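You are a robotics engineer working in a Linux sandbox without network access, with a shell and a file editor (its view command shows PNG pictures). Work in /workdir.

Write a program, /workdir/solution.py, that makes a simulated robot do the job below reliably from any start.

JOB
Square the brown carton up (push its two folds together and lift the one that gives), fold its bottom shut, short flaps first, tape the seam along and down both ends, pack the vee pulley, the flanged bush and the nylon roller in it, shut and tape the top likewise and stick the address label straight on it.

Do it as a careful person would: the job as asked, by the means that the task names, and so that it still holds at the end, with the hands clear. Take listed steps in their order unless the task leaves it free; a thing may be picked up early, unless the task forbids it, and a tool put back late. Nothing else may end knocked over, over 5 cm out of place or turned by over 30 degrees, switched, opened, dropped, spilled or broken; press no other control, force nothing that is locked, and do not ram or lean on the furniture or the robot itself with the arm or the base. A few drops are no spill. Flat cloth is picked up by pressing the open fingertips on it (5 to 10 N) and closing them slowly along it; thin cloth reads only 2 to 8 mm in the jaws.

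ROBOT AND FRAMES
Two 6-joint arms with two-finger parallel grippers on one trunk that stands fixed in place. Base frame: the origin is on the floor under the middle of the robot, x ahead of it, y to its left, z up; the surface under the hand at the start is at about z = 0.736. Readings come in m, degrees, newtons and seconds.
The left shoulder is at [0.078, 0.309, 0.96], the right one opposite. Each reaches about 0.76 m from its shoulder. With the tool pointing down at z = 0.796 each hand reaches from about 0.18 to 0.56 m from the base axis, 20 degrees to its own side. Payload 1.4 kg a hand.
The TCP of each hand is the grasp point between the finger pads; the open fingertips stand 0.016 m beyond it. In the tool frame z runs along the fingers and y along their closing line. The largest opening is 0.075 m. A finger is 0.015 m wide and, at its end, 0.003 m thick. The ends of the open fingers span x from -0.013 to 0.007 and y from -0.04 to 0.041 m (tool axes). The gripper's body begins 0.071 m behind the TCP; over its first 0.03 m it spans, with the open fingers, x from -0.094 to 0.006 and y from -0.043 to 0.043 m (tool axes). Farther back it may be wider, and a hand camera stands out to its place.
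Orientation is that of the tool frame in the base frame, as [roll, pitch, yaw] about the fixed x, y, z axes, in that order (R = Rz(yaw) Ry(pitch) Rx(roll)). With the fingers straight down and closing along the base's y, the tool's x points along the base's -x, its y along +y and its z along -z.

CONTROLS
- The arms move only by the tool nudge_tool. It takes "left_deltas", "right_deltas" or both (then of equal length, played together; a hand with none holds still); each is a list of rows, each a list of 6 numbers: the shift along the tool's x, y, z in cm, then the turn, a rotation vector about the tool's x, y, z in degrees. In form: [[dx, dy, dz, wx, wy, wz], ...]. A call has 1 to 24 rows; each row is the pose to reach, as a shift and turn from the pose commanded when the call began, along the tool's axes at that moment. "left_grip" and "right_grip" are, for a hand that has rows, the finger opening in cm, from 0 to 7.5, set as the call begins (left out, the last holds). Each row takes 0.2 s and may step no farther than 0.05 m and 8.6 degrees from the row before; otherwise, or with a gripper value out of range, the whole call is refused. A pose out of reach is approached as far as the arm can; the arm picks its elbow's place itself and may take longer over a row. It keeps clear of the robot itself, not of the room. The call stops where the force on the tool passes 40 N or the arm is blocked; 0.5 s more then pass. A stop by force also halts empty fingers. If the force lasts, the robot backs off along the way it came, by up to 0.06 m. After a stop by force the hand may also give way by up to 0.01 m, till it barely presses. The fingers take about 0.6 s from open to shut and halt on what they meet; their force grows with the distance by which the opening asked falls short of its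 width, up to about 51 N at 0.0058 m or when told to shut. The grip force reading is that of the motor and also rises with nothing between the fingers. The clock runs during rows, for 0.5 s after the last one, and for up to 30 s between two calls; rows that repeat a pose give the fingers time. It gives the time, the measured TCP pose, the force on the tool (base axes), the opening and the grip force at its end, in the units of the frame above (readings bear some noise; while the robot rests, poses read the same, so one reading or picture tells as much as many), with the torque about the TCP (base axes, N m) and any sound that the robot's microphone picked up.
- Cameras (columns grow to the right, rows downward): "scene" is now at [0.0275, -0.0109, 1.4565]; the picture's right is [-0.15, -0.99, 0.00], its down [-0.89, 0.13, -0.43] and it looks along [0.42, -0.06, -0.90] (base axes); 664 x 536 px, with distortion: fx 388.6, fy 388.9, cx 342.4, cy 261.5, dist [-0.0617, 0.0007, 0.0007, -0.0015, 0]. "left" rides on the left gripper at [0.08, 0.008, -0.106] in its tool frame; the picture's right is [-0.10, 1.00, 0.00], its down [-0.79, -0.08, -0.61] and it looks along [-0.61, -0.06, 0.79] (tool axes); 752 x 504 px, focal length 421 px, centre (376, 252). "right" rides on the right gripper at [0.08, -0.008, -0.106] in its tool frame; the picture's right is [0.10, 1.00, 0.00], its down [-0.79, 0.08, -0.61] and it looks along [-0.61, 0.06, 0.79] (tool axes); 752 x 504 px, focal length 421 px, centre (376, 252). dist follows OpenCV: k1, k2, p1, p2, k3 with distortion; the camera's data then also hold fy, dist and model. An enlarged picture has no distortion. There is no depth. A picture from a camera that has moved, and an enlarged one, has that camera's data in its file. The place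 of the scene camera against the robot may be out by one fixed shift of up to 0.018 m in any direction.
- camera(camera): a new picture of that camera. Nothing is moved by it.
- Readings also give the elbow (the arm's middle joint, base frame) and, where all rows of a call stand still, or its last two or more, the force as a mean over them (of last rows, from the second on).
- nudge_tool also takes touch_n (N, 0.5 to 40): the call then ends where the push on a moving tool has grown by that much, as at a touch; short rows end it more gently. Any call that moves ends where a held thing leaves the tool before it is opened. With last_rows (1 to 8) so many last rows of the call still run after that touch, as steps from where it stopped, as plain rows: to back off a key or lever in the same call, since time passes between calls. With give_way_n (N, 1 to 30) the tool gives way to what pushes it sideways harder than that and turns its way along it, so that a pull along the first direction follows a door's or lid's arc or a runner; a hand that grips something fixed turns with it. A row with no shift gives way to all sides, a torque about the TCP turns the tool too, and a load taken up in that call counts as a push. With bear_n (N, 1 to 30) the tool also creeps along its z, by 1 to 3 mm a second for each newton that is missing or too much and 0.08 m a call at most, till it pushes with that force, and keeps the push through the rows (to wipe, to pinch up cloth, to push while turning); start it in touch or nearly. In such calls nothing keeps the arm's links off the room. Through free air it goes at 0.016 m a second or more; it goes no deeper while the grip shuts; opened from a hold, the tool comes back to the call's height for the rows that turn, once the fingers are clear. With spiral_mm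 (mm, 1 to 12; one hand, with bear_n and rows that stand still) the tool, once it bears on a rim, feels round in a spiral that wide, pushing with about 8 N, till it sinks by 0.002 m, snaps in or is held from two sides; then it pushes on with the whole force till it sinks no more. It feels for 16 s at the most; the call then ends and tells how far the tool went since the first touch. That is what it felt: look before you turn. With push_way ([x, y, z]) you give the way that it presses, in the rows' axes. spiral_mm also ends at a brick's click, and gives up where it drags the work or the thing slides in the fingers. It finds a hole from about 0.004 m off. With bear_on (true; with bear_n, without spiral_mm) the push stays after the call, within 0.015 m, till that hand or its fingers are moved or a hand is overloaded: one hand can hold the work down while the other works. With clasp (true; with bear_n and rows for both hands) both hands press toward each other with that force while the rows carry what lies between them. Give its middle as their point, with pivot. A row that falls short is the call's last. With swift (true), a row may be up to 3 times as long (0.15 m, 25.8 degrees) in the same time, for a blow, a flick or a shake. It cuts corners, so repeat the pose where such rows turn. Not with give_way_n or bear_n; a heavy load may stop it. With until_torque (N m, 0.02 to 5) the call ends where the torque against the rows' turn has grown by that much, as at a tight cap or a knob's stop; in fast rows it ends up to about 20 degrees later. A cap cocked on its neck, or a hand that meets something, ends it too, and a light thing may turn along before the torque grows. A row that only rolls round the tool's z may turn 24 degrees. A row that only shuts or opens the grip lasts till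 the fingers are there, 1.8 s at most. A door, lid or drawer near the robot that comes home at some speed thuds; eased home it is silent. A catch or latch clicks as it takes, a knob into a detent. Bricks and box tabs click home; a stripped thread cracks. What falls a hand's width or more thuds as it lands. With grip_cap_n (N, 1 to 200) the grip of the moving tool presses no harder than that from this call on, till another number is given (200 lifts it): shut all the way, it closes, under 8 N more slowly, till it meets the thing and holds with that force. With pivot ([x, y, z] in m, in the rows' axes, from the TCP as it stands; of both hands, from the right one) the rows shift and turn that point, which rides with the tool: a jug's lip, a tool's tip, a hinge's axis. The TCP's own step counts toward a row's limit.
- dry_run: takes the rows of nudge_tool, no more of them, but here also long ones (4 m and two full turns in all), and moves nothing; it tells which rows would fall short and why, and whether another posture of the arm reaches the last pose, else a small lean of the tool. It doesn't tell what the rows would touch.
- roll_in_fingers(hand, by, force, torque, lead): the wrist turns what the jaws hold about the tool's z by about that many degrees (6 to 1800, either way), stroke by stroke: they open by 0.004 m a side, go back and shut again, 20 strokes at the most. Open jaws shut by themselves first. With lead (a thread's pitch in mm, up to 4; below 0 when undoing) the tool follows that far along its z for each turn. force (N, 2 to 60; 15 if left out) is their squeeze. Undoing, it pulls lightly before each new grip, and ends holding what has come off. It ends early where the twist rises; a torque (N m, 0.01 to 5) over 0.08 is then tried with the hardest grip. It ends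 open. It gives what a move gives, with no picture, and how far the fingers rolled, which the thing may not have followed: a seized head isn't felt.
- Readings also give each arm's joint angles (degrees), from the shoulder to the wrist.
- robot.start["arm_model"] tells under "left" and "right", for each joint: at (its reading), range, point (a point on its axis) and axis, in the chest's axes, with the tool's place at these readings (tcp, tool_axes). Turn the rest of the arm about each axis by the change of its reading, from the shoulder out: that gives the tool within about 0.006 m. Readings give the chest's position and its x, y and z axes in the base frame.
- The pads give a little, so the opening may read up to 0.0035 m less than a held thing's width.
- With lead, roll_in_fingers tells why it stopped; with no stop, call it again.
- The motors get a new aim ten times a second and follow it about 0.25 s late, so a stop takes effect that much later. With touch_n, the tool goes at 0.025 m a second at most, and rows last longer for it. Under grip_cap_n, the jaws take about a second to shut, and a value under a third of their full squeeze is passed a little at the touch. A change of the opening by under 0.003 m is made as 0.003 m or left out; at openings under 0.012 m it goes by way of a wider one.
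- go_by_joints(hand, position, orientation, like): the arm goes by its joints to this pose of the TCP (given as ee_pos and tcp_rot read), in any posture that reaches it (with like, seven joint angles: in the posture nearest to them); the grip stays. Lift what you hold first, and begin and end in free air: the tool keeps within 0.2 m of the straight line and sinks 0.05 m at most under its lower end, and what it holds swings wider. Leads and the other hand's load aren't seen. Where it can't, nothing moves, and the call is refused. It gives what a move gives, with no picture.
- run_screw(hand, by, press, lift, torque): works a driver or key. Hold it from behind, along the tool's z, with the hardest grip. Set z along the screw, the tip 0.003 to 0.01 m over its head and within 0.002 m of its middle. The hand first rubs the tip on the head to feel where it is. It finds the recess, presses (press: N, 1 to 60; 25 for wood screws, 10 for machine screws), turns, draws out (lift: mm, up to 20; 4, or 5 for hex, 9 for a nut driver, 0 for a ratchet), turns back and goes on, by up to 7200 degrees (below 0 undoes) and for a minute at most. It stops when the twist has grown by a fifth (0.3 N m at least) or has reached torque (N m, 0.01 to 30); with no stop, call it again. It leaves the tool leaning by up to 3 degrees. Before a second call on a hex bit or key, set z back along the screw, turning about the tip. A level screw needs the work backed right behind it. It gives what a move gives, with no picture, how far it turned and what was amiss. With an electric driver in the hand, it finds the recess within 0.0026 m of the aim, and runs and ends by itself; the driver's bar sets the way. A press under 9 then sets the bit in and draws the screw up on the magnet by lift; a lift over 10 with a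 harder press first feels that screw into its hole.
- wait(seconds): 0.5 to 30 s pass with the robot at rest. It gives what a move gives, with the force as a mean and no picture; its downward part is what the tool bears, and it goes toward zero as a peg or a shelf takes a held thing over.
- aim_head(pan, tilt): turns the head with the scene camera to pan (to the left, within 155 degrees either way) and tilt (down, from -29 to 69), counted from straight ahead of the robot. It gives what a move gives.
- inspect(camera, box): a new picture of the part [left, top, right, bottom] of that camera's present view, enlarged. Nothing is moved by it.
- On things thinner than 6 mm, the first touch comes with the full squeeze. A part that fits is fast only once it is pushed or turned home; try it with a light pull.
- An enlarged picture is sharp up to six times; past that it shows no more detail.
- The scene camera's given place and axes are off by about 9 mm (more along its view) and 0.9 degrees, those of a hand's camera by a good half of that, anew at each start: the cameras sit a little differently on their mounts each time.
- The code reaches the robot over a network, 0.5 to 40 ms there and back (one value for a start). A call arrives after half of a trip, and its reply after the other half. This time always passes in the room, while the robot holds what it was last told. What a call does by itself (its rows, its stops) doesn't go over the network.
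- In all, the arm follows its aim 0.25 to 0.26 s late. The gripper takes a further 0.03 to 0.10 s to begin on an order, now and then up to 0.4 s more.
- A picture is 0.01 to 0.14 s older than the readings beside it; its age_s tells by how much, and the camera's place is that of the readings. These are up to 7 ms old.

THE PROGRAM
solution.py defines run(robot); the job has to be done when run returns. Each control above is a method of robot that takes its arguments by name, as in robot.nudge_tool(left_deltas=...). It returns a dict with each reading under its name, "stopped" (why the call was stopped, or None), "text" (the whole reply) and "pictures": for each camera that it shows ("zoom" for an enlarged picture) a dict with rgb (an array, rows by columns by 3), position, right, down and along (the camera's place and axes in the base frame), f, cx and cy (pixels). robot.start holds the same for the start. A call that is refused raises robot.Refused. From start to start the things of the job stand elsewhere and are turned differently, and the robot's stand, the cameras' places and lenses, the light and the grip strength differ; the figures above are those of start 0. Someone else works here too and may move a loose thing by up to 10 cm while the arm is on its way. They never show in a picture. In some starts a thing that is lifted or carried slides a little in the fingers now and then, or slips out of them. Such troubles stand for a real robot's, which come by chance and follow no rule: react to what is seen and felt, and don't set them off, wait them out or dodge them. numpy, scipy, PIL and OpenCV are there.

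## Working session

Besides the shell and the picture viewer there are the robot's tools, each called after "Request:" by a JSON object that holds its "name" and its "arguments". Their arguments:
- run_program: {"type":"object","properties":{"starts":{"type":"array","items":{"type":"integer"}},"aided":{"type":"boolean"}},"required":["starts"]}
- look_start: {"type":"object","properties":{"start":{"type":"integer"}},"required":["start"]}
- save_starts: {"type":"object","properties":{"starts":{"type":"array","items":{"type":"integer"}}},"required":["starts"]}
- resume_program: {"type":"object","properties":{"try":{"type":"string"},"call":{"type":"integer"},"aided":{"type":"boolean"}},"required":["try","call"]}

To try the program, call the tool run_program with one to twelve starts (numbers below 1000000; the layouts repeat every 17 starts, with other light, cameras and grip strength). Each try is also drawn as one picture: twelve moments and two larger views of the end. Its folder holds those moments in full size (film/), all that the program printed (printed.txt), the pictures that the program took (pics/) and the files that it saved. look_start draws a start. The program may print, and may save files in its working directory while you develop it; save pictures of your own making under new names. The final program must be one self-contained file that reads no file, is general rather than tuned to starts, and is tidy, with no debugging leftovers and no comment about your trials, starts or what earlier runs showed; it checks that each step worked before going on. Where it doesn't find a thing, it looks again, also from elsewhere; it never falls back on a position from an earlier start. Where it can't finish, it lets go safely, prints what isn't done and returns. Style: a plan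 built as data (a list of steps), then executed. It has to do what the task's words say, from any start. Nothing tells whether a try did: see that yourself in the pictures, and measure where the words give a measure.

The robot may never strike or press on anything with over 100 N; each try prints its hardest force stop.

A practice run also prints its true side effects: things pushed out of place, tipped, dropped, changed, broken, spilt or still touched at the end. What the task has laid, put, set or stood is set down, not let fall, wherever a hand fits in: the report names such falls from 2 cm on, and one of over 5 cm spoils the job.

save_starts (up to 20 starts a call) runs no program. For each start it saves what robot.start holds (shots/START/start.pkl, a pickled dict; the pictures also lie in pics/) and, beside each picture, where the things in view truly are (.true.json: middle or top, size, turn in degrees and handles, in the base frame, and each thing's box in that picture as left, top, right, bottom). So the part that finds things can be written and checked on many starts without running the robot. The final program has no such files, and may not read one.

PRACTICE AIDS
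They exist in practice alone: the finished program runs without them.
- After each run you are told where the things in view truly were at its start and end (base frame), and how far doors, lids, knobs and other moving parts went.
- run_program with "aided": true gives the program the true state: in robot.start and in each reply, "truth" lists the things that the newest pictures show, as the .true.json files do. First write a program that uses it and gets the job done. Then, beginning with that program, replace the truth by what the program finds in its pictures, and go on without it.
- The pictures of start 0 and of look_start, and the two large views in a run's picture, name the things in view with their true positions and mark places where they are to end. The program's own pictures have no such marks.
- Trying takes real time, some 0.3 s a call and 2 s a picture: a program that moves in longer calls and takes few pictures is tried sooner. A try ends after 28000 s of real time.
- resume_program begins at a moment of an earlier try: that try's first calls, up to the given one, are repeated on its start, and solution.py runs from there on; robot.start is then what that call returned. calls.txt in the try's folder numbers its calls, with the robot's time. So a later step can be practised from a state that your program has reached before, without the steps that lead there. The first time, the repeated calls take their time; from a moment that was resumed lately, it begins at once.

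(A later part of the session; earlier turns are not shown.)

```bash
cd /workdir; for r in 068_start10 068_start9 068_start8 064_start0 064_start2; do echo "#### $r"; awk '/== .* tape the/{p=1} /== .*(tip the|label|gun back)/{p=0} p' runs/$r/say.txt | grep -v "plan " | cut -c1-220; done
```

```text
#### 068_start10
302 == 11 tape the bottom t=573
304 see gun a=0.79 s=0.97 [ 0.469 -0.502  0.752] 47 err [-11  -6] -0.4
306 see carton a=0.99 s=0.99 [ 0.446 -0.074  0.875] az=-36 nz=0 th=88 [54 85 43 85]
308 front down [ 0.456 -0.072  0.873] az=-36 nz=0 th=89 [91 96 45 96] gaps 30 0 lag [ 2 -2 -5] [-10 -24 -39]
311 both down [ 0.456 -0.071  0.873] az=-36 nz=0 th=89 [91 96 90 96] gaps 40 0 lag [-24  -4 -39] [-11 -25 -39]
313 shut [ 0.456 -0.072  0.873] az=-36 nz=0 th=89 [91 96 90 99] gaps 40 0 lag [-47   1 -68] [-1 -2  0]
315 see carton a=0.99 s=0.74 [ 0.445 -0.075  0.875] az=-36 nz=0 th=88 [90 90 90 90] err [-11  -3   2] -0.3 th -0 fl [-1 -6  0 -9]
317 see gun a=0.75 s=0.97 [ 0.469 -0.501  0.752] 46 err [-11  -5] -0.7
322 gun taken gap 21.8 roller [ 335 -199 -132] true-FK [-3  2 -5] [ 0.456 -0.072  0.873] az=-36 nz=0 th=89 [ 91  96  90 100] slip [12  4  6]
325 gun ready gap 21.8 roller [148   2 -45] true-FK [-4  1  1] [ 0.455 -0.073  0.873] az=-36 nz=0 th=89 [ 91  96  90 100] slip [ 0 -3  9]
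327 ! nudge_tool stopped=None {'heard': 'rip, rip'}
328 ! nudge_tool stopped=None {'heard': 'rip, rip, rip'}
328 gun 9 gap 21.8 roller [31 -4 14] true-FK [-6 -2 -2] [ 0.455 -0.073  0.873] az=-36 nz=0 th=89 [ 91  96  91 100] slip [ 3 -1  6]
332 ! nudge_tool stopped=None {'heard': 'rip, rip, rip, rip'}
333 ! nudge_tool stopped=None {'heard': 'rip, rip, rip'}
334 gun -6 gap 21.8 roller [-118   -5  -53] true-FK [-4 -9 -2] [ 0.455 -0.074  0.873] az=-35 nz=0 th=89 [ 91  96  91 100] slip [ 6  1 -4]
335 gun 17 gap 21.8 roller [-115   -5  -52] true-FK [-7 -6 -4] [ 0.457 -0.074  0.873] az=-34 nz=0 th=89 [ 91  96  91 100] slip [ 6  3 -4]
336 gun 18 gap 21.8 roller [-115   -5  -53] true-FK [-7 -6 -4] [ 0.457 -0.074  0.873] az=-34 nz=0 th=89 [91 96 91 99] slip [ 6  2 -4]
337 ! nudge_tool stopped=None {'heard': 'snap'}
337 gun 19 gap 21.8 roller [-114   -3  -53] true-FK [-8 -7 -6] [ 0.457 -0.074  0.873] az=-34 nz=0 th=89 [91 96 91 99] slip [ 7  4 -4]
344 gun laid gap 21.8 roller [ 337 -199 -141] slip [21  5  2]
349 see carton a=0.97 s=0.99 [ 0.447 -0.077  0.875] az=-34 nz=0 th=88 [90 90 90 90]
501 == 21 tape the top t=1016
503 see gun a=0.75 s=0.97 [ 0.476 -0.494  0.752] 45 err [-11  -4] -1.5
505 see carton a=0.98 s=0.98 [ 0.433 -0.063  0.802] az=-39 nz=0 th=92 [58 85 37 85]
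507 front down [ 0.444 -0.058  0.799] az=-39 nz=0 th=91 [90 90 38 90] gaps 30 0 lag [ 1 -2  0] [-15 -34 -37]
510 both down [ 0.444 -0.058  0.799] az=-39 nz=0 th=91 [90 90 87 90] gaps 40 0 lag [-25 -10 -36] [-15 -34 -37]
512 shut [ 0.444 -0.058  0.799] az=-39 nz=0 th=91 [90 90 88 90] gaps 40 0 lag [-55  -6 -62] [ 0 -1  1]
514 see carton a=0.97 s=0.71 [ 0.433 -0.062  0.802] az=-39 nz=0 th=92 [90 90 90 90] err [-11  -3   3] -0.3 th 1 fl [0 0 2 0]
516 see gun a=0.76 s=0.96 [ 0.476 -0.495  0.752] 45
521 gun taken gap 21.8 roller [ 363 -172  -58] true-FK [-2 -1 -3] [ 0.444 -0.058  0.799] az=-39 nz=0 th=91 [90 90 88 90] slip [10  5  5]
524 gun ready gap 21.8 roller [149  -1 -46] true-FK [-6 -1  4] [ 0.444 -0.058  0.799] az=-39 nz=0 th=91 [90 90 88 90] slip [-2  1  9]
526 ! nudge_tool stopped=None {'heard': 'rip, rip'}
527 ! nudge_tool stopped=None {'heard': 'rip, rip, rip'}
527 gun 9 gap 21.8 roller [ 25 -10   8] true-FK [-7 -3  6] [ 0.444 -0.058  0.799] az=-39 nz=0 th=91 [90 90 90 90] slip [-3  1  6]
531 ! nudge_tool stopped=None {'heard': 'rip, rip, rip'}
532 ! nudge_tool stopped=None {'heard': 'rip, rip, rip'}
533 gun -6 gap 21.8 roller [-116   -5  -50] true-FK [ -6 -12   4] [ 0.444 -0.058  0.799] az=-39 nz=0 th=91 [90 90 90 90] slip [-1 -1 -3]
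534 gun 17 gap 21.8 roller [-115   -3  -53] true-FK [ -7 -12   4] [ 0.444 -0.058  0.799] az=-39 nz=0 th=91 [90 90 90 90] slip [-1 -1 -3]
535 gun 18 gap 21.8 roller [-115   -3  -53] true-FK [ -7 -12   4] [ 0.444 -0.058  0.799] az=-39 nz=0 th=91 [90 90 90 90] slip [-1 -1 -4]
536 ! nudge_tool stopped=None {'heard': 'snap'}
536 gun 19 gap 21.8 roller [-114   -4  -53] true-FK [ -8 -12   3] [ 0.444 -0.058  0.799] az=-39 nz=0 th=91 [90 90 90 90] slip [-1  1 -4]
540 ! nudge_tool stopped=None {'heard': 'rip, snap'}
543 gun laid gap 21.8 roller [ 363 -187  -72] true-FK [-3 14  2] [ 0.458 -0.067  0.799] az=-42 nz=0 th=91 [90 90 90 90] slip [13  4  1]
548 see carton a=0.97 s=0.99 [ 0.449 -0.072  0.802] az=-42 nz=0 th=92 [90 90 90 90]
#### 068_start9
288 == 11 tape the bottom t=521
290 see gun a=0.77 s=0.97 [ 0.485 -0.46   0.741] 52 err [-4  3] -0.6
292 see carton a=0.99 s=0.99 [ 0.462 -0.048  0.864] az=-33 nz=0 th=86 [53 85 43 85]
294 front down [ 0.469 -0.052  0.863] az=-33 nz=0 th=87 [90 92 44 96] gaps 29 0 lag [-1 -1 -4] [-10 -18 -42]
297 both down [ 0.469 -0.052  0.863] az=-33 nz=0 th=87 [90 92 89 96] gaps 40 0 lag [-25  -5 -40] [ -9 -18 -41]
299 shut [ 0.468 -0.052  0.863] az=-33 nz=0 th=87 [90 92 89 96] gaps 40 0 lag [-50   0 -69] [0 0 0]
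301 see carton a=0.99 s=0.76 [ 0.461 -0.049  0.864] az=-33 nz=0 th=86 [90 90 90 90] err [-7  3  0] 0.2 th -1 fl [ 0 -2  1 -6]
303 see gun a=0.81 s=0.96 [ 0.486 -0.46   0.741] 53 err [-3  3] -0.2
308 gun taken gap 21.8 roller [ 300 -195 -129] true-FK [-1  1 -2] [ 0.468 -0.053  0.863] az=-33 nz=0 th=87 [90 92 89 96] slip [1 6 2]
311 gun ready gap 21.8 roller [150   0 -44] true-FK [-6  2  1] [ 0.468 -0.053  0.863] az=-33 nz=0 th=87 [90 92 89 96] slip [-1 -1  2]
313 ! nudge_tool stopped=None {'heard': 'rip, rip'}
314 ! nudge_tool stopped=None {'heard': 'rip, rip, rip'}
314 gun 9 gap 21.8 roller [31 -6 10] true-FK [-6  3  2] [ 0.467 -0.054  0.863] az=-33 nz=0 th=88 [90 92 90 96] slip [-2 -1  2]
318 ! nudge_tool stopped=None {'heard': 'rip, rip, rip, rip'}
319 ! nudge_tool stopped=None {'heard': 'rip, rip, rip'}
320 ! nudge_tool stopped=None {'heard': 'rip'}
320 gun -6 gap 21.8 roller [-112   -7  -54] true-FK [-9  2 -2] [ 0.468 -0.054  0.863] az=-33 nz=0 th=88 [90 92 90 96] slip [1 2 0]
321 gun 17 gap 21.8 roller [-109   -8  -55] true-FK [-11   5  -2] [ 0.47  -0.054  0.863] az=-31 nz=0 th=88 [90 92 90 96] slip [1 2 0]
322 gun 18 gap 21.8 roller [-108  -10  -55] true-FK [-13   5  -1] [ 0.47  -0.054  0.863] az=-31 nz=0 th=88 [90 92 90 96] slip [-1  3  0]
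323 ! nudge_tool stopped=None {'heard': 'snap'}
323 gun 19 gap 21.8 roller [-109   -8  -55] true-FK [-12   4  -1] [ 0.47  -0.054  0.863] az=-31 nz=0 th=88 [90 92 90 96] slip [0 3 0]
330 gun laid gap 21.8 roller [ 302 -195 -144] true-FK [-145  -13   -1] [ 0.527 -0.105  0.863] az=-22 nz=0 th=88 [90 92 90 96] slip [2 6 0]
335 see carton a=0.97 s=0.98 [ 0.519 -0.102  0.864] az=-21 nz=0 th=86 [90 90 90 90]
489 == 21 tape the top t=965
491 see gun a=0.78 s=0.96 [ 0.485 -0.458  0.741] 52 err [-4  4] -0.8
493 see carton a=0.98 s=0.98 [ 0.461 -0.03   0.79 ] az=-34 nz=0 th=94 [60 85 36 85]
495 front down [ 0.468 -0.031  0.789] az=-35 nz=0 th=92 [90 90 38 90] gaps 29 0 lag [-1 -1 -5] [-16 -29 -42]
498 both down [ 0.468 -0.031  0.789] az=-35 nz=0 th=92 [90 90 88 90] gaps 40 0 lag [-29  -7 -36] [-16 -30 -42]
500 shut [ 0.468 -0.031  0.789] az=-35 nz=0 th=92 [90 90 88 90] gaps 40 0 lag [-59  -4 -61] [-1  1  0]
502 see carton a=0.95 s=0.72 [ 0.462 -0.029  0.79 ] az=-34 nz=0 th=94 [90 90 90 90] err [-6  2  1] 0.3 th 1 fl [0 0 2 0]
504 see gun a=0.79 s=0.97 [ 0.486 -0.458  0.741] 52
509 gun taken gap 21.8 roller [ 319 -206  -54] true-FK [ 1  1 -2] [ 0.468 -0.031  0.789] az=-35 nz=0 th=92 [90 90 88 90] slip [2 6 2]
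512 gun ready gap 21.8 roller [150   2 -36] true-FK [-4  1  4] [ 0.468 -0.031  0.789] az=-35 nz=0 th=92 [90 90 88 90] slip [-4 -2  2]
514 ! nudge_tool stopped=None {'heard': 'rip, snap, rip, rip'}
515 ! nudge_tool stopped=None {'heard': 'rip, rip'}
515 gun 9 gap 21.8 roller [28 -7  8] true-FK [-5  0  5] [ 0.468 -0.031  0.789] az=-35 nz=0 th=92 [90 90 90 90] slip [-4 -1  2]
519 ! nudge_tool stopped=None {'heard': 'rip, rip, rip, rip'}
520 ! nudge_tool stopped=None {'heard': 'rip, rip, rip'}
521 gun -6 gap 21.8 roller [-114   -9  -56] true-FK [-7 -3  0] [ 0.468 -0.031  0.789] az=-35 nz=0 th=93 [90 90 90 90] slip [0 1 1]
522 gun 17 gap 21.8 roller [-112   -8  -57] true-FK [-8 -3  0] [ 0.468 -0.031  0.789] az=-35 nz=0 th=93 [90 90 90 90] slip [-1  2  1]
523 gun 18 gap 21.8 roller [-112   -8  -56] true-FK [-8 -3  0] [ 0.468 -0.031  0.789] az=-35 nz=0 th=93 [90 90 90 90] slip [0 2 0]
524 ! nudge_tool stopped=None {'heard': 'snap'}
524 gun 19 gap 21.8 roller [-112   -8  -55] true-FK [-9 -4  0] [ 0.468 -0.031  0.789] az=-35 nz=0 th=93 [90 90 90 90] slip [-1  3  0]
531 gun laid gap 21.8 roller [ 318 -206  -72] true-FK [-82  19   1] [ 0.535 -0.094  0.789] az=-36 nz=0 th=93 [90 90 90 90] slip [ 3  7 -1]
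536 see carton a=0.96 s=0.98 [ 0.53  -0.093  0.79 ] az=-36 nz=0 th=94 [90 90 90 90]
#### 068_start8
259 == 11 tape the bottom t=524
261 see gun a=0.80 s=0.96 [ 0.408 -0.491  0.746] 44 err [6 6] -0.8
263 see carton a=0.96 s=0.98 [ 0.401 -0.114  0.869] az=-45 nz=0 th=87 [54 85 33 85] err [2 3 0] 0.5 th -1 fl [  1  -9 -10 -10]
265 front down [ 0.399 -0.117  0.869] az=-45 nz=0 th=87 [90 94 43 95] gaps 30 0 lag [0 1 0] [-10 -26 -35]
268 both down [ 0.399 -0.117  0.869] az=-45 nz=0 th=87 [90 94 89 95] gaps 40 0 lag [-24  -7 -39] [-10 -26 -35]
270 shut [ 0.396 -0.12   0.869] az=-45 nz=0 th=87 [90 94 90 95] gaps 40 0 lag [-48   0 -68] [-2 -1  0]
272 see carton a=0.98 s=0.73 [ 0.4   -0.115  0.869] az=-45 nz=0 th=87 [90 90 90 90] err [4 5 0] 0.0 th -1 fl [ 0 -4  0 -5]
274 see gun a=0.79 s=0.96 [ 0.407 -0.491  0.746] 44
279 gun taken gap 21.8 roller [ 322 -113 -120] true-FK [ 0 -5 -4] [ 0.396 -0.12   0.869] az=-45 nz=0 th=87 [90 94 90 95] slip [-12   0   4]
282 gun ready gap 21.8 roller [147   0 -39] true-FK [-1  4  6] [ 0.396 -0.12   0.869] az=-45 nz=0 th=88 [90 94 90 95] slip [-6  2 -4]
284 ! nudge_tool stopped=None {'heard': 'rip, rip'}
285 ! nudge_tool stopped=None {'heard': 'rip, rip'}
285 gun 9 gap 21.8 roller [ 29 -10   8] true-FK [-2  3  6] [ 0.396 -0.12   0.869] az=-45 nz=0 th=88 [90 94 90 95] slip [-5  3 -4]
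289 ! nudge_tool stopped=None {'heard': 'rip, rip, rip, rip'}
290 ! nudge_tool stopped=None {'heard': 'rip, rip, rip'}
291 ! nudge_tool stopped=None {'heard': 'rip, rip'}
291 gun -6 gap 21.8 roller [-116   -4  -49] true-FK [-6 -1  4] [ 0.395 -0.121  0.869] az=-45 nz=0 th=88 [90 94 90 95] slip [-7  0 -8]
292 gun 17 gap 21.8 roller [-116   -4  -49] true-FK [-6 -1  5] [ 0.395 -0.121  0.869] az=-45 nz=0 th=88 [90 94 90 95] slip [-7  0 -8]
293 gun 18 gap 21.8 roller [-116   -3  -49] true-FK [-6 -1  4] [ 0.395 -0.121  0.869] az=-45 nz=0 th=88 [90 94 90 95] slip [-7  1 -8]
294 ! nudge_tool stopped=None {'heard': 'snap'}
294 gun 19 gap 21.8 roller [-118   -3  -48] true-FK [-5 -1  5] [ 0.395 -0.121  0.869] az=-45 nz=0 th=88 [90 94 90 95] slip [-7  1 -8]
301 gun laid gap 21.8 roller [ 323 -118 -141] true-FK [ 0 -2 -3] [ 0.397 -0.12   0.869] az=-45 nz=0 th=88 [90 94 90 95] slip [-9  0  2]
306 see carton a=0.97 s=0.98 [ 0.401 -0.117  0.869] az=-45 nz=0 th=87 [90 90 90 90] err [3 4 0] -0.0 th -1 fl [ 0 -4  0 -5]
#### 064_start0
262 == 10 tape the bottom t=512
264 see gun a=0.83 s=0.96 [ 0.415 -0.55   0.734] 37 err [17  7] 0.5
266 front down [ 0.374 -0.116  0.86 ] az=-36 nz=0 th=88 [90 93 42 96] gaps 30 0 lag [0 1 4] [ -8 -20 -32]
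269 both down [ 0.374 -0.116  0.86 ] az=-36 nz=0 th=88 [90 93 90 96] gaps 40 0 lag [-25   2 -38] [ -8 -19 -31]
271 shut [ 0.373 -0.118  0.86 ] az=-35 nz=0 th=88 [90 93 90 96] gaps 40 0 lag [-49  13 -66] [-1 -1  1]
273 see carton a=0.99 s=0.65 [ 0.381 -0.112  0.857] az=-34 nz=0 th=87 [90 90 90 90] err [ 8  6 -3] 1.1 th -1 fl [ 0 -3  0 -6]
275 see gun a=0.80 s=0.96 [ 0.415 -0.55   0.734] 37 err [17  7] 0.4
280 gun taken gap 21.8 roller [ 367 -219 -122] true-FK [-4 -4 -4] [ 0.373 -0.119  0.86 ] az=-35 nz=0 th=88 [90 93 90 96] slip [-23  -7   0]
283 gun ready gap 21.8 roller [145   2 -41] true-FK [-2  6 12] [ 0.373 -0.119  0.86 ] az=-35 nz=0 th=88 [90 93 90 96] slip [-14   9  -9]
285 ! nudge_tool stopped=None {'heard': 'rip, rip'}
286 ! nudge_tool stopped=None {'heard': 'rip, rip'}
286 gun 9 gap 21.8 roller [ 24 -10   4] true-FK [-2  4 11] [ 0.373 -0.119  0.86 ] az=-35 nz=0 th=88 [90 93 90 96] slip [-12   9  -9]
290 ! nudge_tool stopped=None {'heard': 'rip, rip, rip'}
291 ! nudge_tool stopped=None {'heard': 'rip, rip, rip, rip'}
292 gun -6 gap 21.8 roller [-115   -5  -49] true-FK [-8  2  3] [ 0.373 -0.119  0.86 ] az=-35 nz=0 th=88 [90 93 90 96] slip [-13   2  -6]
293 ! nudge_tool stopped=None {'heard': 'rip'}
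293 gun 17 gap 21.8 roller [-116   -4  -48] true-FK [-7  1  4] [ 0.373 -0.119  0.86 ] az=-35 nz=0 th=88 [90 93 90 96] slip [-12   2  -6]
294 gun 18 gap 21.8 roller [-116   -3  -48] true-FK [-7  0  4] [ 0.373 -0.119  0.86 ] az=-35 nz=0 th=88 [90 93 90 96] slip [-13   3  -7]
295 ! nudge_tool stopped=None {'heard': 'snap'}
295 gun 19 gap 21.8 roller [-117   -3  -48] true-FK [-7  1  5] [ 0.373 -0.119  0.86 ] az=-35 nz=0 th=88 [90 93 90 96] slip [-13   3  -7]
302 gun laid gap 21.8 roller [ 366 -225 -140] slip [-21  -7  -1]
307 see carton a=0.97 s=0.96 [ 0.398 -0.115  0.857] az=-37 nz=0 th=87 [90 90 90 90] err [ 8  6 -3] 0.9 th -1 fl [ 0 -3  0 -6]
311 == 11 turn the carton over t=628
311 at failure [ 0.39  -0.122  0.86 ] az=-38 nz=0 th=88 [90 93 90 96] gaps 0 75 lag [-1 -1  1] [ 0 -2  0]
312 FAILED no free way for the arm <- turn_over tip_over approach travel
316 at failure [ 0.39  -0.122  0.86 ] az=-38 nz=0 th=88 [90 93 90 96] gaps 20 75 lag [ 0 -1  2] [ 0 -1  0]
317 FAILED no free way for the arm <- turn_over tip_over approach travel
321 at failure [ 0.39  -0.122  0.86 ] az=-38 nz=0 th=88 [90 93 90 96] gaps 40 75 lag [ 1 -1  3] [ 0 -1  0]
322 FAILED no free way for the arm <- turn_over tip_over approach travel
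#### 064_start2
269 == 10 tape the bottom t=526
271 see gun a=0.79 s=0.97 [ 0.369 -0.508  0.742] 38 err [-18  -3] -1.7
273 front down [ 0.417 -0.1    0.866] az=-34 nz=0 th=87 [90 95 43 95] gaps 30 0 lag [0 1 2] [-10 -21 -34]
276 both down [ 0.417 -0.1    0.866] az=-34 nz=0 th=87 [90 95 90 95] gaps 40 0 lag [-24   1 -37] [-10 -21 -34]
278 shut [ 0.416 -0.102  0.866] az=-34 nz=0 th=87 [90 95 90 95] gaps 40 0 lag [-48   9 -66] [-1  0 -1]
280 see carton a=0.98 s=0.68 [ 0.405 -0.104  0.865] az=-35 nz=0 th=87 [90 90 90 90] err [-11  -1  -1] -1.4 th -1 fl [ 0 -5  0 -5]
282 see gun a=0.78 s=0.97 [ 0.369 -0.508  0.742] 38
287 gun taken gap 21.8 roller [ 294 -223 -124] true-FK [-5 -2 -5] [ 0.415 -0.102  0.866] az=-34 nz=0 th=87 [90 95 90 95] slip [12  8  4]
290 gun ready gap 21.8 roller [151   3 -33] true-FK [-5 -1  8] [ 0.415 -0.102  0.866] az=-34 nz=0 th=87 [90 95 90 95] slip [-10   0  11]
292 ! nudge_tool stopped=None {'heard': 'rip, rip'}
293 ! nudge_tool stopped=None {'heard': 'rip, rip'}
293 gun 9 gap 21.8 roller [27 -7  8] true-FK [-4 -3  6] [ 0.415 -0.103  0.866] az=-34 nz=0 th=88 [90 95 90 95] slip [-9 -2  6]
297 ! nudge_tool stopped=None {'heard': 'rip, rip, rip'}
298 ! nudge_tool stopped=None {'heard': 'rip, rip, rip'}
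299 gun -6 gap 21.8 roller [-114   -5  -53] true-FK [ -9 -10   3] [ 0.415 -0.104  0.866] az=-34 nz=0 th=88 [90 95 90 95] slip [-3 -3 -9]
300 gun 17 gap 21.8 roller [-114   -5  -52] true-FK [-10 -10   1] [ 0.415 -0.104  0.866] az=-34 nz=0 th=88 [90 95 90 95] slip [ -2  -1 -10]
301 gun 18 gap 21.8 roller [-113   -5  -51] true-FK [-10 -10   1] [ 0.415 -0.104  0.866] az=-34 nz=0 th=88 [90 95 90 95] slip [-3 -1 -9]
302 ! nudge_tool stopped=None {'heard': 'snap'}
302 gun 19 gap 21.8 roller [-113   -5  -50] true-FK [-11 -10   1] [ 0.415 -0.104  0.866] az=-34 nz=0 th=88 [90 95 90 95] slip [-3  0 -9]
309 gun laid gap 21.8 roller [ 293 -232 -147] true-FK [-135   17    2] [ 0.475 -0.172  0.866] az=-27 nz=0 th=88 [90 95 90 95] slip [18  6 -4]
314 see carton a=0.99 s=0.91 [ 0.463 -0.176  0.865] az=-29 nz=0 th=87 [90 90 90 90] err [-12  -4  -1] -1.6 th -1 fl [ 0 -5  0 -5]
319 == 11 turn the carton over t=641
321 clasped [ 0.477 -0.173  0.866] az=-27 nz=0 th=88 [90 95 90 95] gaps 0 0 lag [-16 -37   7] [-5 30 24]
323 down [ 0.45  -0.074  0.851] az=163 nz=90 th=88 [90 94 90 94] gaps 0 0 lag [ -1 -31   6] [-3 22 11]
327 see carton a=0.85 s=0.97 [ 0.436 -0.08   0.854] az=-19 nz=90 th=87 [90 90 90 90] err [-14  -6   3] -1.7 th -1 fl [ 0 -4  0 -4]
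329 clasped [ 0.45  -0.077  0.851] az=-17 nz=90 th=88 [90 93 90 94] gaps 0 0 lag [ -7 -27 -14] [-26  33  -8]
331 down [ 0.452 -0.074  0.792] az=143 nz=180 th=88 [90 92 90 93] gaps 0 0 lag [ -2 -36 -25] [-16  20  17]
335 see carton a=0.98 s=0.99 [ 0.443 -0.078  0.791] az=142 nz=180 th=87 [90 90 90 90] err [-8 -5 -1] -1.4 th -1 fl [ 0 -2  0 -3]
335 == 12 open the top wide t=680
342 pushed [ 0.45  -0.076  0.792] az=-36 nz=0 th=92 [   0    0    1 -100] gaps 75 3 lag [ -4   1 -11] [ 1 -3 -4]
349 see carton a=0.95 s=0.99 [ 0.44  -0.076  0.791] az=-36 nz=0 th=92 [  1   0   1 -61] err [-9 -3 -1] -1.1 th -1 fl [ 1  0  1 -2]
349 == 13 pack the vee pulley t=721
351 see vee pulley a=0.99 s=1.00 [0.343 0.303 0.742] 0 err [-1  0] 0.0
354 see vee pulley a=0.96 s=1.00 [0.342 0.299 0.742] 0 err [-2 -4] 0.0
355 ! nudge_tool stopped=stopped in row 11 (left hand): the force on the tool passed its limit at 40 N (the reading {}
355 at failure [ 0.449 -0.073  0.792] az=-34 nz=0 th=92 [  0   0   1 -59] gaps 75 75 lag [0 0 0] [-1 -1  1]
356 FAILED an arm was stopped <- pack pick follow play
359 ! nudge_tool stopped=None {'left hand out of reach, approached as far as the arm can': "row 3 (row 3: the arm would meet the robot's body; short by 0.009 m and 0.0 degrees)"}
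360 at failure [ 0.449 -0.073  0.792] az=-34 nz=0 th=92 [  0   0   1 -59] gaps 75 75 lag [0 0 0] [-10   1  91]
361 FAILED an arm fell short <- back_off follow play
364 ! nudge_tool stopped=None {'left hand out of reach, approached as far as the arm can': "row 1 (row 1: the arm would meet the robot's body; short by 0.006 m and 0.0 degrees)"}
365 at failure [ 0.449 -0.073  0.792] az=-34 nz=0 th=92 [  0   0   1 -59] gaps 75 75 lag [0 0 0] [-10   1  91]
366 FAILED an arm fell short <- back_off follow play
368 see vee pulley a=0.62 s=1.00 [0.326 0.202 0.742] 0 err [ -18 -101] 0.0
371 see vee pulley a=0.50 s=1.00 [0.34  0.301 0.742] 0 err [-4 -2] 0.0
371 at failure [ 0.449 -0.073  0.792] az=-34 nz=0 th=92 [  0   0   1 -59] gaps 75 75 lag [ 0 -1  0] [-10   1  91]
372 FAILED the vee pulley is not to be seen <- pack pick see_part
379 see vee pulley a=0.99 s=1.00 [0.343 0.303 0.742] 0 err [-1  0] 0.0
382 see vee pulley a=0.95 s=1.00 [0.342 0.299 0.742] 0 err [-2 -4] 0.0
384 gap 0.0531
387 vee pulley [0.502, -0.112, 0.767] tilt 1 [ 67  -2 -25]
388 vee pulley [0.502, -0.112, 0.763] tilt 0 [ 67  -2 -29]
392 see vee pulley a=0.98 s=1.00 [ 0.491 -0.117  0.749] 0 err [-10  -5] 0.0
394 see carton a=0.95 s=0.99 [ 0.438 -0.075  0.791] az=-36 nz=0 th=92 [  1   0   2 -61] err [-9 -3 -1] -1.4 th -1 fl [ 1  0  1 -2]
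394 == 14 pack the flanged bush t=775
396 see flanged bush a=0.93 s=1.00 [0.53  0.152 0.742] 0 err [-2 -4] -0.0
400 see flanged bush a=0.79 s=1.00 [0.529 0.149 0.742] 0 err [-3 -7] -0.0
402 gap 0.0314
405 flanged bush [0.452, -0.076, 0.761] tilt 0 [  7   0 -31]
406 flanged bush [0.451, -0.076, 0.761] tilt 0 [  6  -1 -31]
410 see flanged bush a=0.90 s=1.00 [ 0.44  -0.08   0.749] 0 err [-11  -4] 0.0
412 see carton a=0.95 s=0.99 [ 0.438 -0.074  0.791] az=-36 nz=0 th=92 [  1   0   1 -61] err [-9 -3 -1] -1.4 th -1 fl [ 1  0  1 -2]
412 == 15 pack the nylon roller t=804
414 see nylon roller a=0.99 s=1.00 [0.325 0.202 0.742] 0 err [-3  0] 0.0
418 see nylon roller a=0.96 s=1.00 [0.325 0.199 0.742] 0 err [-3 -3] 0.0
420 gap 0.0433
423 nylon roller [0.408, -0.045, 0.768] tilt 0 [-47   0 -24]
424 nylon roller [0.408, -0.045, 0.765] tilt 0 [-47   0 -27]
428 see nylon roller a=0.99 s=1.00 [ 0.399 -0.048  0.749] 0 err [-9 -3] -0.0
430 see carton a=0.95 s=0.99 [ 0.438 -0.074  0.791] az=-36 nz=0 th=92 [  1   0   1 -61] err [-9 -3 -1] -1.4 th -1 fl [ 1  0  1 -2]
430 == 16 fold the top's short flaps t=831
433 at failure [0.472 0.021 0.792] az=-16 nz=0 th=92 [  4   0   1 -59] gaps 57 0 lag [2 0 1] [38 -8 67]
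434 FAILED the fingers missed the flap <- fold_shorts pinch_shorts check_pinch
437 at failure [0.469 0.053 0.792] az=-10 nz=0 th=92 [  1   0   1 -59] gaps 75 20 lag [-1 -2  2] [39  1 72]
438 FAILED no free way for the arm <- back_off park travel
448 at failure [0.47  0.053 0.792] az=-10 nz=0 th=92 [  1   0   1 -59] gaps 75 0 lag [ 0  1 -1] [38 -6 75]
449 FAILED the fingers missed the flap <- fold_shorts pinch_shorts check_pinch
452 at failure [0.469 0.053 0.792] az=-10 nz=0 th=92 [  1   0   1 -59] gaps 75 20 lag [-2  0  2] [41  1 72]
453 FAILED no free way for the arm <- back_off park travel
463 at failure [0.47  0.053 0.792] az=-10 nz=0 th=92 [  1   0   1 -59] gaps 75 0 lag [1 0 2] [39 -7 76]
464 FAILED the fingers missed the flap <- fold_shorts pinch_shorts check_pinch
467 at failure [0.469 0.053 0.792] az=-10 nz=0 th=92 [  1   0   1 -59] gaps 75 20 lag [-2 -2  3] [40  0 72]
468 FAILED no free way for the arm <- back_off park travel
```

View /workdir/start0/pics/000_scene.png

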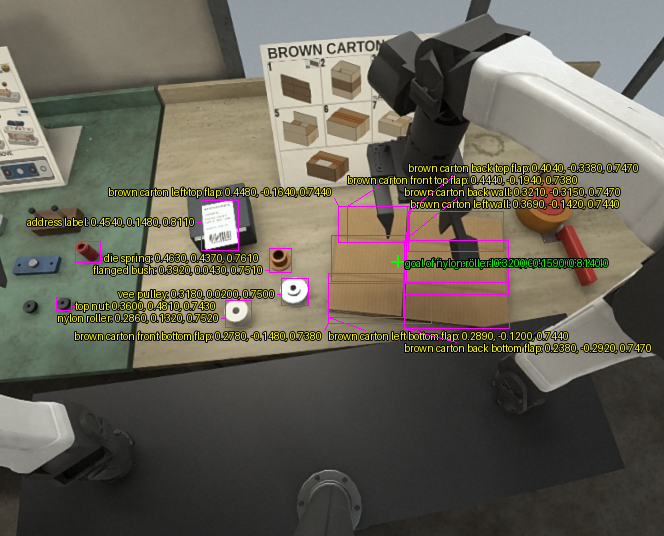

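```bash
cd /workdir; ls runs | head -20; ls runs/001* runs/002* | head -60; cat src/eyes.py | sed -n 1,90p
```

```text
002_start0
003_start0
004_start0
005_start0
006_start0
007_start0
008_start0
009_start0
010_start6
011_start6
012_start6
013_start6
014_start6
015_start6
016_start6
017_start6
018_start6
019_start6
020_start6
021_start6
runs/002_start0:
film
film.png
pics
printed.txt
solution.py
# ---------------------------------------------------------------- the cameras


def grain(rgb, wood):
    """The fine pattern of the wood in a picture from above, and where there is wood."""
    mask = grown(grown(Colours(rgb, wood).wood, 1), -6).astype(np.float32)
    light = np.log(rgb.sum(axis=2) + 12.0) * mask
    fine, coarse = (blur(light, sigma) / (blur(mask, sigma) + 1e-6) for sigma in (0.9, 4))
    return np.clip(fine - coarse, -0.06, 0.06) * mask, mask


def match_grain(seen, known, reach, half=18):
    """Pairs of pixels at which two pictures from above show the same piece of wood."""
    (pattern, mask), pairs, edge = seen, [], half + reach
    other, wood = (np.pad(part, edge) for part in known)
    other += (1 - wood) * np.random.default_rng(0).normal(0, 0.012, wood.shape)
    for row, col in half + half * np.argwhere(cv2.blur(mask, (2 * half,) * 2)[half:-half:half, half:-half:half] > 0.8):
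        piece = pattern[row - half:row + half, col - half:col + half]
        score = cv2.matchTemplate(other[row:row + 2 * edge, col:col + 2 * edge], piece, cv2.TM_CCOEFF_NORMED)
        _, best, _, (x, y) = cv2.minMaxLoc(score)
        if best > 0.55 and 0 < x < 2 * reach and 0 < y < 2 * reach:
            fine = [(a - c) / (2 * (a - 2 * b + c) - 1e-9) for a, b, c in (score[y, x - 1:x + 2], score[y - 1:y + 2, x])]
            pairs.append([col, row, col + x - reach + fine[0], row + y - reach + fine[1]])
    pairs = np.array(pairs).reshape(-1, 2, 2).transpose(1, 0, 2)
    if pairs.shape[1] < 12:
        return pairs[:, :0]
    agree = cv2.findHomography(pairs[0].copy(), pairs[1].copy(), cv2.RANSAC, 1.5)[1].ravel() > 0
    return pairs[:, agree & (agree.sum() >= 12)]


def tie_points(view, wood, chart, known):
    """Pixels of a hand's picture and the points of the chart that they show; none if the wood is not recognised."""
    def shifted(x):
        return view.posed(view.place + 0.02 * x[:3], tilted(4 * x[3:]) @ view.axes)

    guess, soft = view, blur(view.rgb, 0.8)
    for reach in (50, 8, 4):
        seen, same = match_grain(grain(guess.sample(chart.points, soft), wood), known, reach)
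        pixels, points = guess.pixel(chart.point(seen)), chart.point(same)
        if not len(pixels):
            break
        guess = shifted(least_squares(lambda x: np.r_[(shifted(x).pixel(points) - pixels).ravel(), x], np.zeros(6), loss="soft_l1").x)
    return pixels[::1 + len(pixels) // 40], points[::1 + len(pixels) // 40]


class Eyes:
    """The three cameras, with what is known of their true places and colours."""

    HEAD = {"pan": -15, "tilt": 55}
    FINGERTIPS = np.array([[0.004, -0.0395, 0.016], [0.004, 0.0395, 0.016]])

    def __init__(self, rig):
        self.rig, self.robot = rig, rig.robot
        self.shift, self.swing, self.mounts, self.wood, self.whole = np.zeros(3), np.eye(3), {}, {}, None
        for hand in rig.hands:
            (p, R), view = hand.arm.fk(hand.q), self.picture(hand.name)
            self.mounts[hand] = R.T @ (view.place - p), R.T @ view.axes

    def picture(self, camera):
        return View(self.robot.camera(camera=camera)["pictures"][camera])

    def aim(self, table):
        """Turn the head to the table and learn the colour of the wood."""
        self.rig.note(self.robot.aim_head(**self.HEAD))
        self.rig.wait(0.5)
        self.whole = self.picture("scene")
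        self.wood[None] = np.median(tones(self.whole.sample(Chart(table, 0.003, (0.7, 0.35), (0.28, -0.75)).points)), axis=(0, 1))

    def look(self, middle=None, size=None):
        """A picture from the head, of everything or of so many metres round a point."""
        if middle is None:
            view = self.picture("scene")
        else:
            whole, extent = self.corrected(self.whole), np.array(self.whole.rgb.shape[1::-1])
            half = extent / 2 * min(1, size * whole.K[0, 0] / ((middle - whole.place) @ whole.axes[:, 2]) / extent[0])
            at = np.clip(whole.pixel(middle), half, extent - half)
            view = View(self.robot.inspect(camera="scene", box=[int(n) for n in np.r_[at - half, at + half]])["pictures"]["zoom"])
        return self.corrected(view)

    def corrected(self, view):
        return view.posed(view.place + self.shift, self.swing @ view.axes)

    def mounted(self, view, hand, q):
        (p, R), (place, axes) = hand.arm.fk(q), self.mounts[hand]
        return view.posed(p + R @ place, R @ axes)

    def sight(self, middle=None, size=None, hand=None):
        """A picture from the head or from a hand, its colours, and where the arms may hide something."""
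        self.rig.wait(0.5)
        view = self.mounted(self.picture(hand.name), hand, hand.q) if hand else self.look(middle, size)ls: cannot access 'runs/001*': No such file or directory
```

```bash
cd /workdir; cat dev/ed.py; sed -n 90,168p src/eyes.py; cat src/cam.py | sed -n 1,124p
```

```text
def rep(f, *pairs):
    p = f if "/" in f else f"/workdir/src/{f}.py"; s = open(p).read()
    for a, b in zip(pairs[::2], pairs[1::2]):
        assert s.count(a) == 1, (f, s.count(a), a)
        s = s.replace(a, b)
    open(p, "w").write(s)
def cut(f, start, end, new):
    p = f"/workdir/src/{f}.py"; s = open(p).read(); a = s.index(start); b = s.index(end, a) if end else len(s)
    open(p, "w").write(s[:a] + new + s[b:])
        view = self.mounted(self.picture(hand.name), hand, hand.q) if hand else self.look(middle, size)
        arms = [b for h in self.rig.hands for b in h.balls(room=0.005 if h is hand else 0.015)]
        return view, Colours(view.rgb, self.wood[hand]), view.behind(arms)

    def fingertips(self, hand, views):
        """Where the hand's camera shows the two open fingertips: as the tops of what is dark in most pictures."""
        dark = np.median([tones(view.rgb)[..., 0] for view in views], axis=0) < self.wood[hand][0] - 0.55
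        dark, found = np.argwhere(grown(grown(dark, -1), 1))[:, ::-1], []
        for expected in views[0].posed(*self.mounts[hand]).pixel(self.FINGERTIPS):
            near = dark[np.linalg.norm(dark - expected, axis=1) < 55]
            if not len(near):
                raise Failed(f"the {hand.name} camera does not show its fingers")
            top = near[:, 1].min()
            found.append([near[near[:, 1] <= top + 2, 0].mean(), top])
        return np.array(found)

    def calibrate(self, chart, above, shots):
        """Find the errors of cameras and joints from the wood that head and hands both saw. Gives the table's height."""
        known, ties, tips, stated = grain(above, self.wood[None]), [], {}, dict(self.mounts)
        for hand, taken in shots.items():
            seen = np.vstack([view.sample(chart.points)[known[1] > 0] for _, view in taken])
            self.wood[hand] = np.median(tones(seen[None, seen[:, 1] > 70])[0], axis=0)
            tips[hand] = self.fingertips(hand, [view for _, view in taken])
            found = [(hand, q, view, *tie_points(view, self.wood[hand], chart, known)) for q, view in taken]
            found = [tie for tie in found if len(tie[3])]
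            if len(found) < 4:
                raise Failed(f"the {hand.name} camera does not recognise the table")
            ties += found

        def misses(x):
            self.shift, self.swing, table = 0.012 * x[:3], tilted(0.9 * x[3:6]), chart.corner[2] + 0.007 * x[6]
            out, head = [x], self.whole.place + self.shift
            for hand, y in zip(shots, x[7:].reshape(2, -1)):
                hand.arm = hand.stated.bent(2 * y[:6], 0.3 * y[12:].reshape(6, 3))
                self.mounts[hand] = stated[hand][0] + 0.005 * y[6:9], tilted(0.5 * y[9:12]) @ stated[hand][1]
                out.append((shots[hand][0][1].posed(*self.mounts[hand]).pixel(self.FINGERTIPS) - tips[hand]).ravel() / 2)
            for hand, q, view, pixels, points in ties:
                rays = (points - self.whole.place) @ self.swing.T
                out.append((self.mounted(view, hand, q).pixel(head + rays * (table - head[2]) / rays[:, 2:]) - pixels).ravel() / 3)
            return np.concatenate(out)

        best = least_squares(misses, np.zeros(67), loss="cauchy", f_scale=3, max_nfev=25).x
        if np.median(np.abs(misses(best))) > 0.6:
            raise Failed("the cameras do not agree")
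        calib_note(self, best, misses(best), ties)  #D
        return chart.corner[2] + 0.007 * best[6]


class Fit:
    """Moves a thing's outline onto the pixels that look like it and off those that do not."""

    def __init__(self, *evidence):
        self.evidence = [(view, like.astype(np.uint8), (unlike & ~like).astype(np.uint8)) for view, like, unlike in evidence]

    def score(self, thing):
        hulls, total = thing.hulls(), 0
        for view, like, unlike in self.evidence:
            mask = view.outline(hulls)
            total += cv2.countNonZero(mask & like) - cv2.countNonZero(mask & unlike)
        return total

    def best(self, make, steps):
        """The best of the things that make(changes) gives; the search begins with changes of these sizes."""
        x = np.zeros(len(steps))
        for size in (1, -0.5, 0.2):
            options = {"initial_simplex": x + size * np.eye(len(x) + 1, len(x), -1), "xatol": 0.02, "fatol": 5, "maxfev": 80 * len(x)}
            x = minimize(lambda x: x @ x - self.score(make(x * steps)), x, method="Nelder-Mead", options=options).x
        return make(x * steps)

    def agreement(self, thing):
        """How well the pixels along the outline bear it out, from -1 to 1, and the share of the thing that is in sight."""
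        right, wrong, shown = 0, 0, 0.0
        for view, like, unlike in self.evidence:
            mask = view.outline(thing.hulls()) > 0
            inner, outer = grown(mask, -2) & ~grown(mask, -8), grown(mask, 8) & ~grown(mask, 2)
            right += int(like[inner].sum() + unlike[outer].sum())
            wrong += int(unlike[inner].sum() + like[outer].sum())
            shown = max(shown, like[mask].sum() / (mask.sum() + 1))
        return (right - wrong) / (right + wrong + 1), shown
# ---------------------------------------------------------------- pictures


class View:
    """A picture with its camera's data."""

    def __init__(self, picture):
        self.rgb = np.asarray(picture["rgb"])
        self.place = np.array(picture["position"], float)
        self.axes = Rot.from_matrix(np.column_stack([picture[key] for key in ("right", "down", "along")])).as_matrix()
        self.K = np.array([[picture["f"], 0, picture["cx"]], [0, picture.get("fy", picture["f"]), picture["cy"]], [0, 0, 1.0]])
        self.dist = np.array(picture.get("dist", np.zeros(5)), float)

    def posed(self, place, axes):
        view = copy.copy(self)
        view.place, view.axes = place, axes
        return view

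    def pixel(self, points):
        c = (np.asarray(points, float) - self.place) @ self.axes
        depth = np.maximum(c[..., 2], 0.002)
        x, y = c[..., 0] / depth, c[..., 1] / depth
        if self.dist.any():
            k1, k2, p1, p2, k3 = self.dist
            r2 = np.minimum(x * x + y * y, 3.0)
            k = 1 + r2 * (k1 + r2 * (k2 + r2 * k3)) + (r2 < 3) * 2 * (p1 * y + p2 * x)
            x, y = x * k + p2 * r2, y * k + p1 * r2
        return np.stack([self.K[0, 0] * x + self.K[0, 2], self.K[1, 1] * y + self.K[1, 2]], axis=-1)

    def ray(self, pixels):
        pixels = np.asarray(pixels, float)
        xy = cv2.undistortPoints(pixels.reshape(-1, 1, 2), self.K, self.dist).reshape(-1, 2)
        return (np.column_stack([xy, np.ones(len(xy))]) @ self.axes.T).reshape(pixels.shape[:-1] + (3,))

    def at_height(self, pixels, z):
        way = self.ray(pixels)
        return self.place + way * ((z - self.place[2]) / way[..., 2:])

    def sample(self, points, image=None):
        """What the picture, or an image made from it, shows at a grid of points; zero outside it."""
        at = np.clip(self.pixel(points), -10, 1e4).astype(np.float32)
        return cv2.remap(self.rgb if image is None else image, at[..., 0], at[..., 1], cv2.INTER_LINEAR)

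    def outline(self, hulls):
        """A mask of what these convex bodies cover."""
        mask = np.zeros(self.rgb.shape[:2], np.uint8)
        for hull in hulls:
            cv2.fillConvexPoly(mask, cv2.convexHull(np.round(16 * np.clip(self.pixel(hull), -3000, 3000)).astype(np.int32)), 1, shift=4)
        return mask

    def behind(self, balls):
        """A mask of what these balls hide."""
        hulls = []
        for centre, _, _, radius in balls:
            if (centre - self.place) @ self.axes[:, 2] > radius + 0.005:
                hulls.append(centre + radius * RING @ frame(centre - self.place, self.axes[:, 0]).T)
        return self.outline(hulls) > 0


class Chart:
    """A level grid of points, to see pictures from above."""

    def __init__(self, height, step=0.00125, x=(0.95, 0.15), y=(0.4, -0.85)):
        self.step, self.corner = step, np.array([x[0], y[0], height])
        self.points = self.point(np.dstack(np.meshgrid(np.arange((y[0] - y[1]) / step), np.arange((x[0] - x[1]) / step))))

    def point(self, pixels):
        return self.corner - self.step * np.asarray(pixels, float) @ [EY, EX]

    def patches(self, mask):
        return [self.point(rim[:, 0]) for rim in rims(mask)]


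def oblong(points):
    """Middle, heading, length and width of the least rectangle round level points."""
    middle, sides, angle = cv2.minAreaRect(1000 * points[:, :2].astype(np.float32))
    return np.r_[np.divide(middle, 1000), points[0, 2]], angle + 90 * (sides[0] < sides[1]), max(sides) / 1000, min(sides) / 1000


def blur(image, sigma):
    return cv2.GaussianBlur(image.astype(np.float32), (0, 0), sigma)


def grown(mask, pixels):
    """The mask widened by so many pixels, or narrowed if below zero."""
    disc = cv2.getStructuringElement(cv2.MORPH_ELLIPSE, (2 * abs(pixels) + 1,) * 2)
    return (cv2.dilate if pixels > 0 else cv2.erode)(mask.astype(np.uint8), disc) > 0


def rims(mask):
    """The outlines of a mask's patches, the largest first."""
    return sorted(cv2.findContours(mask.astype(np.uint8), cv2.RETR_EXTERNAL, cv2.CHAIN_APPROX_NONE)[0], key=cv2.contourArea, reverse=True)


def solid(mask):
    """The mask with its slits and holes filled."""
    return cv2.drawContours(np.zeros(mask.shape, np.uint8), rims(grown(grown(mask, 4), -4)), -1, 1, cv2.FILLED) > 0


def roundness(light, radius):
    """For each pixel, the share of the circle round it that runs along an edge."""
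    down, right = np.gradient(blur(light, 1))
    edges = (right + 1j * down) ** 2 / (right ** 2 + down ** 2 + 0.015 ** 2)
    return sum((np.roll(edges, (-round(radius * y), -round(radius * x)), (0, 1)) * (x - 1j * y) ** 2).real for x, y, _ in RING) / len(RING)


def tones(rgb, sigma=1.0):
    """Logarithms of brightness, of red against green and of green against blue."""
    red, green, blue = np.log(blur(rgb, sigma) + 4).transpose(2, 0, 1)
    return np.dstack([green, red - green, green - blue])


class Colours:
    """What each pixel of a picture looks like, judged against the tones of the table's wood."""

    def __init__(self, rgb, wood):
        self.light, red, yellow = (tones(rgb) - wood).transpose(2, 0, 1)
        self.warmth = red + yellow
        self.wood = (np.abs(self.light) < 0.7) & (np.abs(red) < 0.05) & (yellow > -0.05) & (yellow < 0.09)
        self.grey = self.warmth < -0.09
        self.red = red - yellow > 0.3
        self.brown = (red > 0.075) & (self.warmth > 0.16) & ~self.red
        self.orange = (self.warmth > 0.42) & ~self.red
        self.white = self.grey & (self.light > 0.1)
```

```bash
cd /workdir; cat runs/069_start10/say.txt; ls runs/069_start10; python3 dev/tile.py 69 2 0.8
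```

```text
552 == 22 t t=1131
554 see carton a=0.97 s=0.99 [ 0.448 -0.072  0.802] az=-42 nz=0 th=92 [90 90 90 90]
560 == 23 stick the label on t=1143
calls.txt
film
film.png
log.pkl
p0554_fit0.jpg
p0554_sz.json
p0554_sz.png
p0557_l.json
p0557_l.png
p0560_l.json
p0560_l.png
p0561_s.json
p0561_s.png
pics
printed.txt
say.txt
solution.py
states.pkl
/workdir/runs/069_start10 4 (1202, 856)
```

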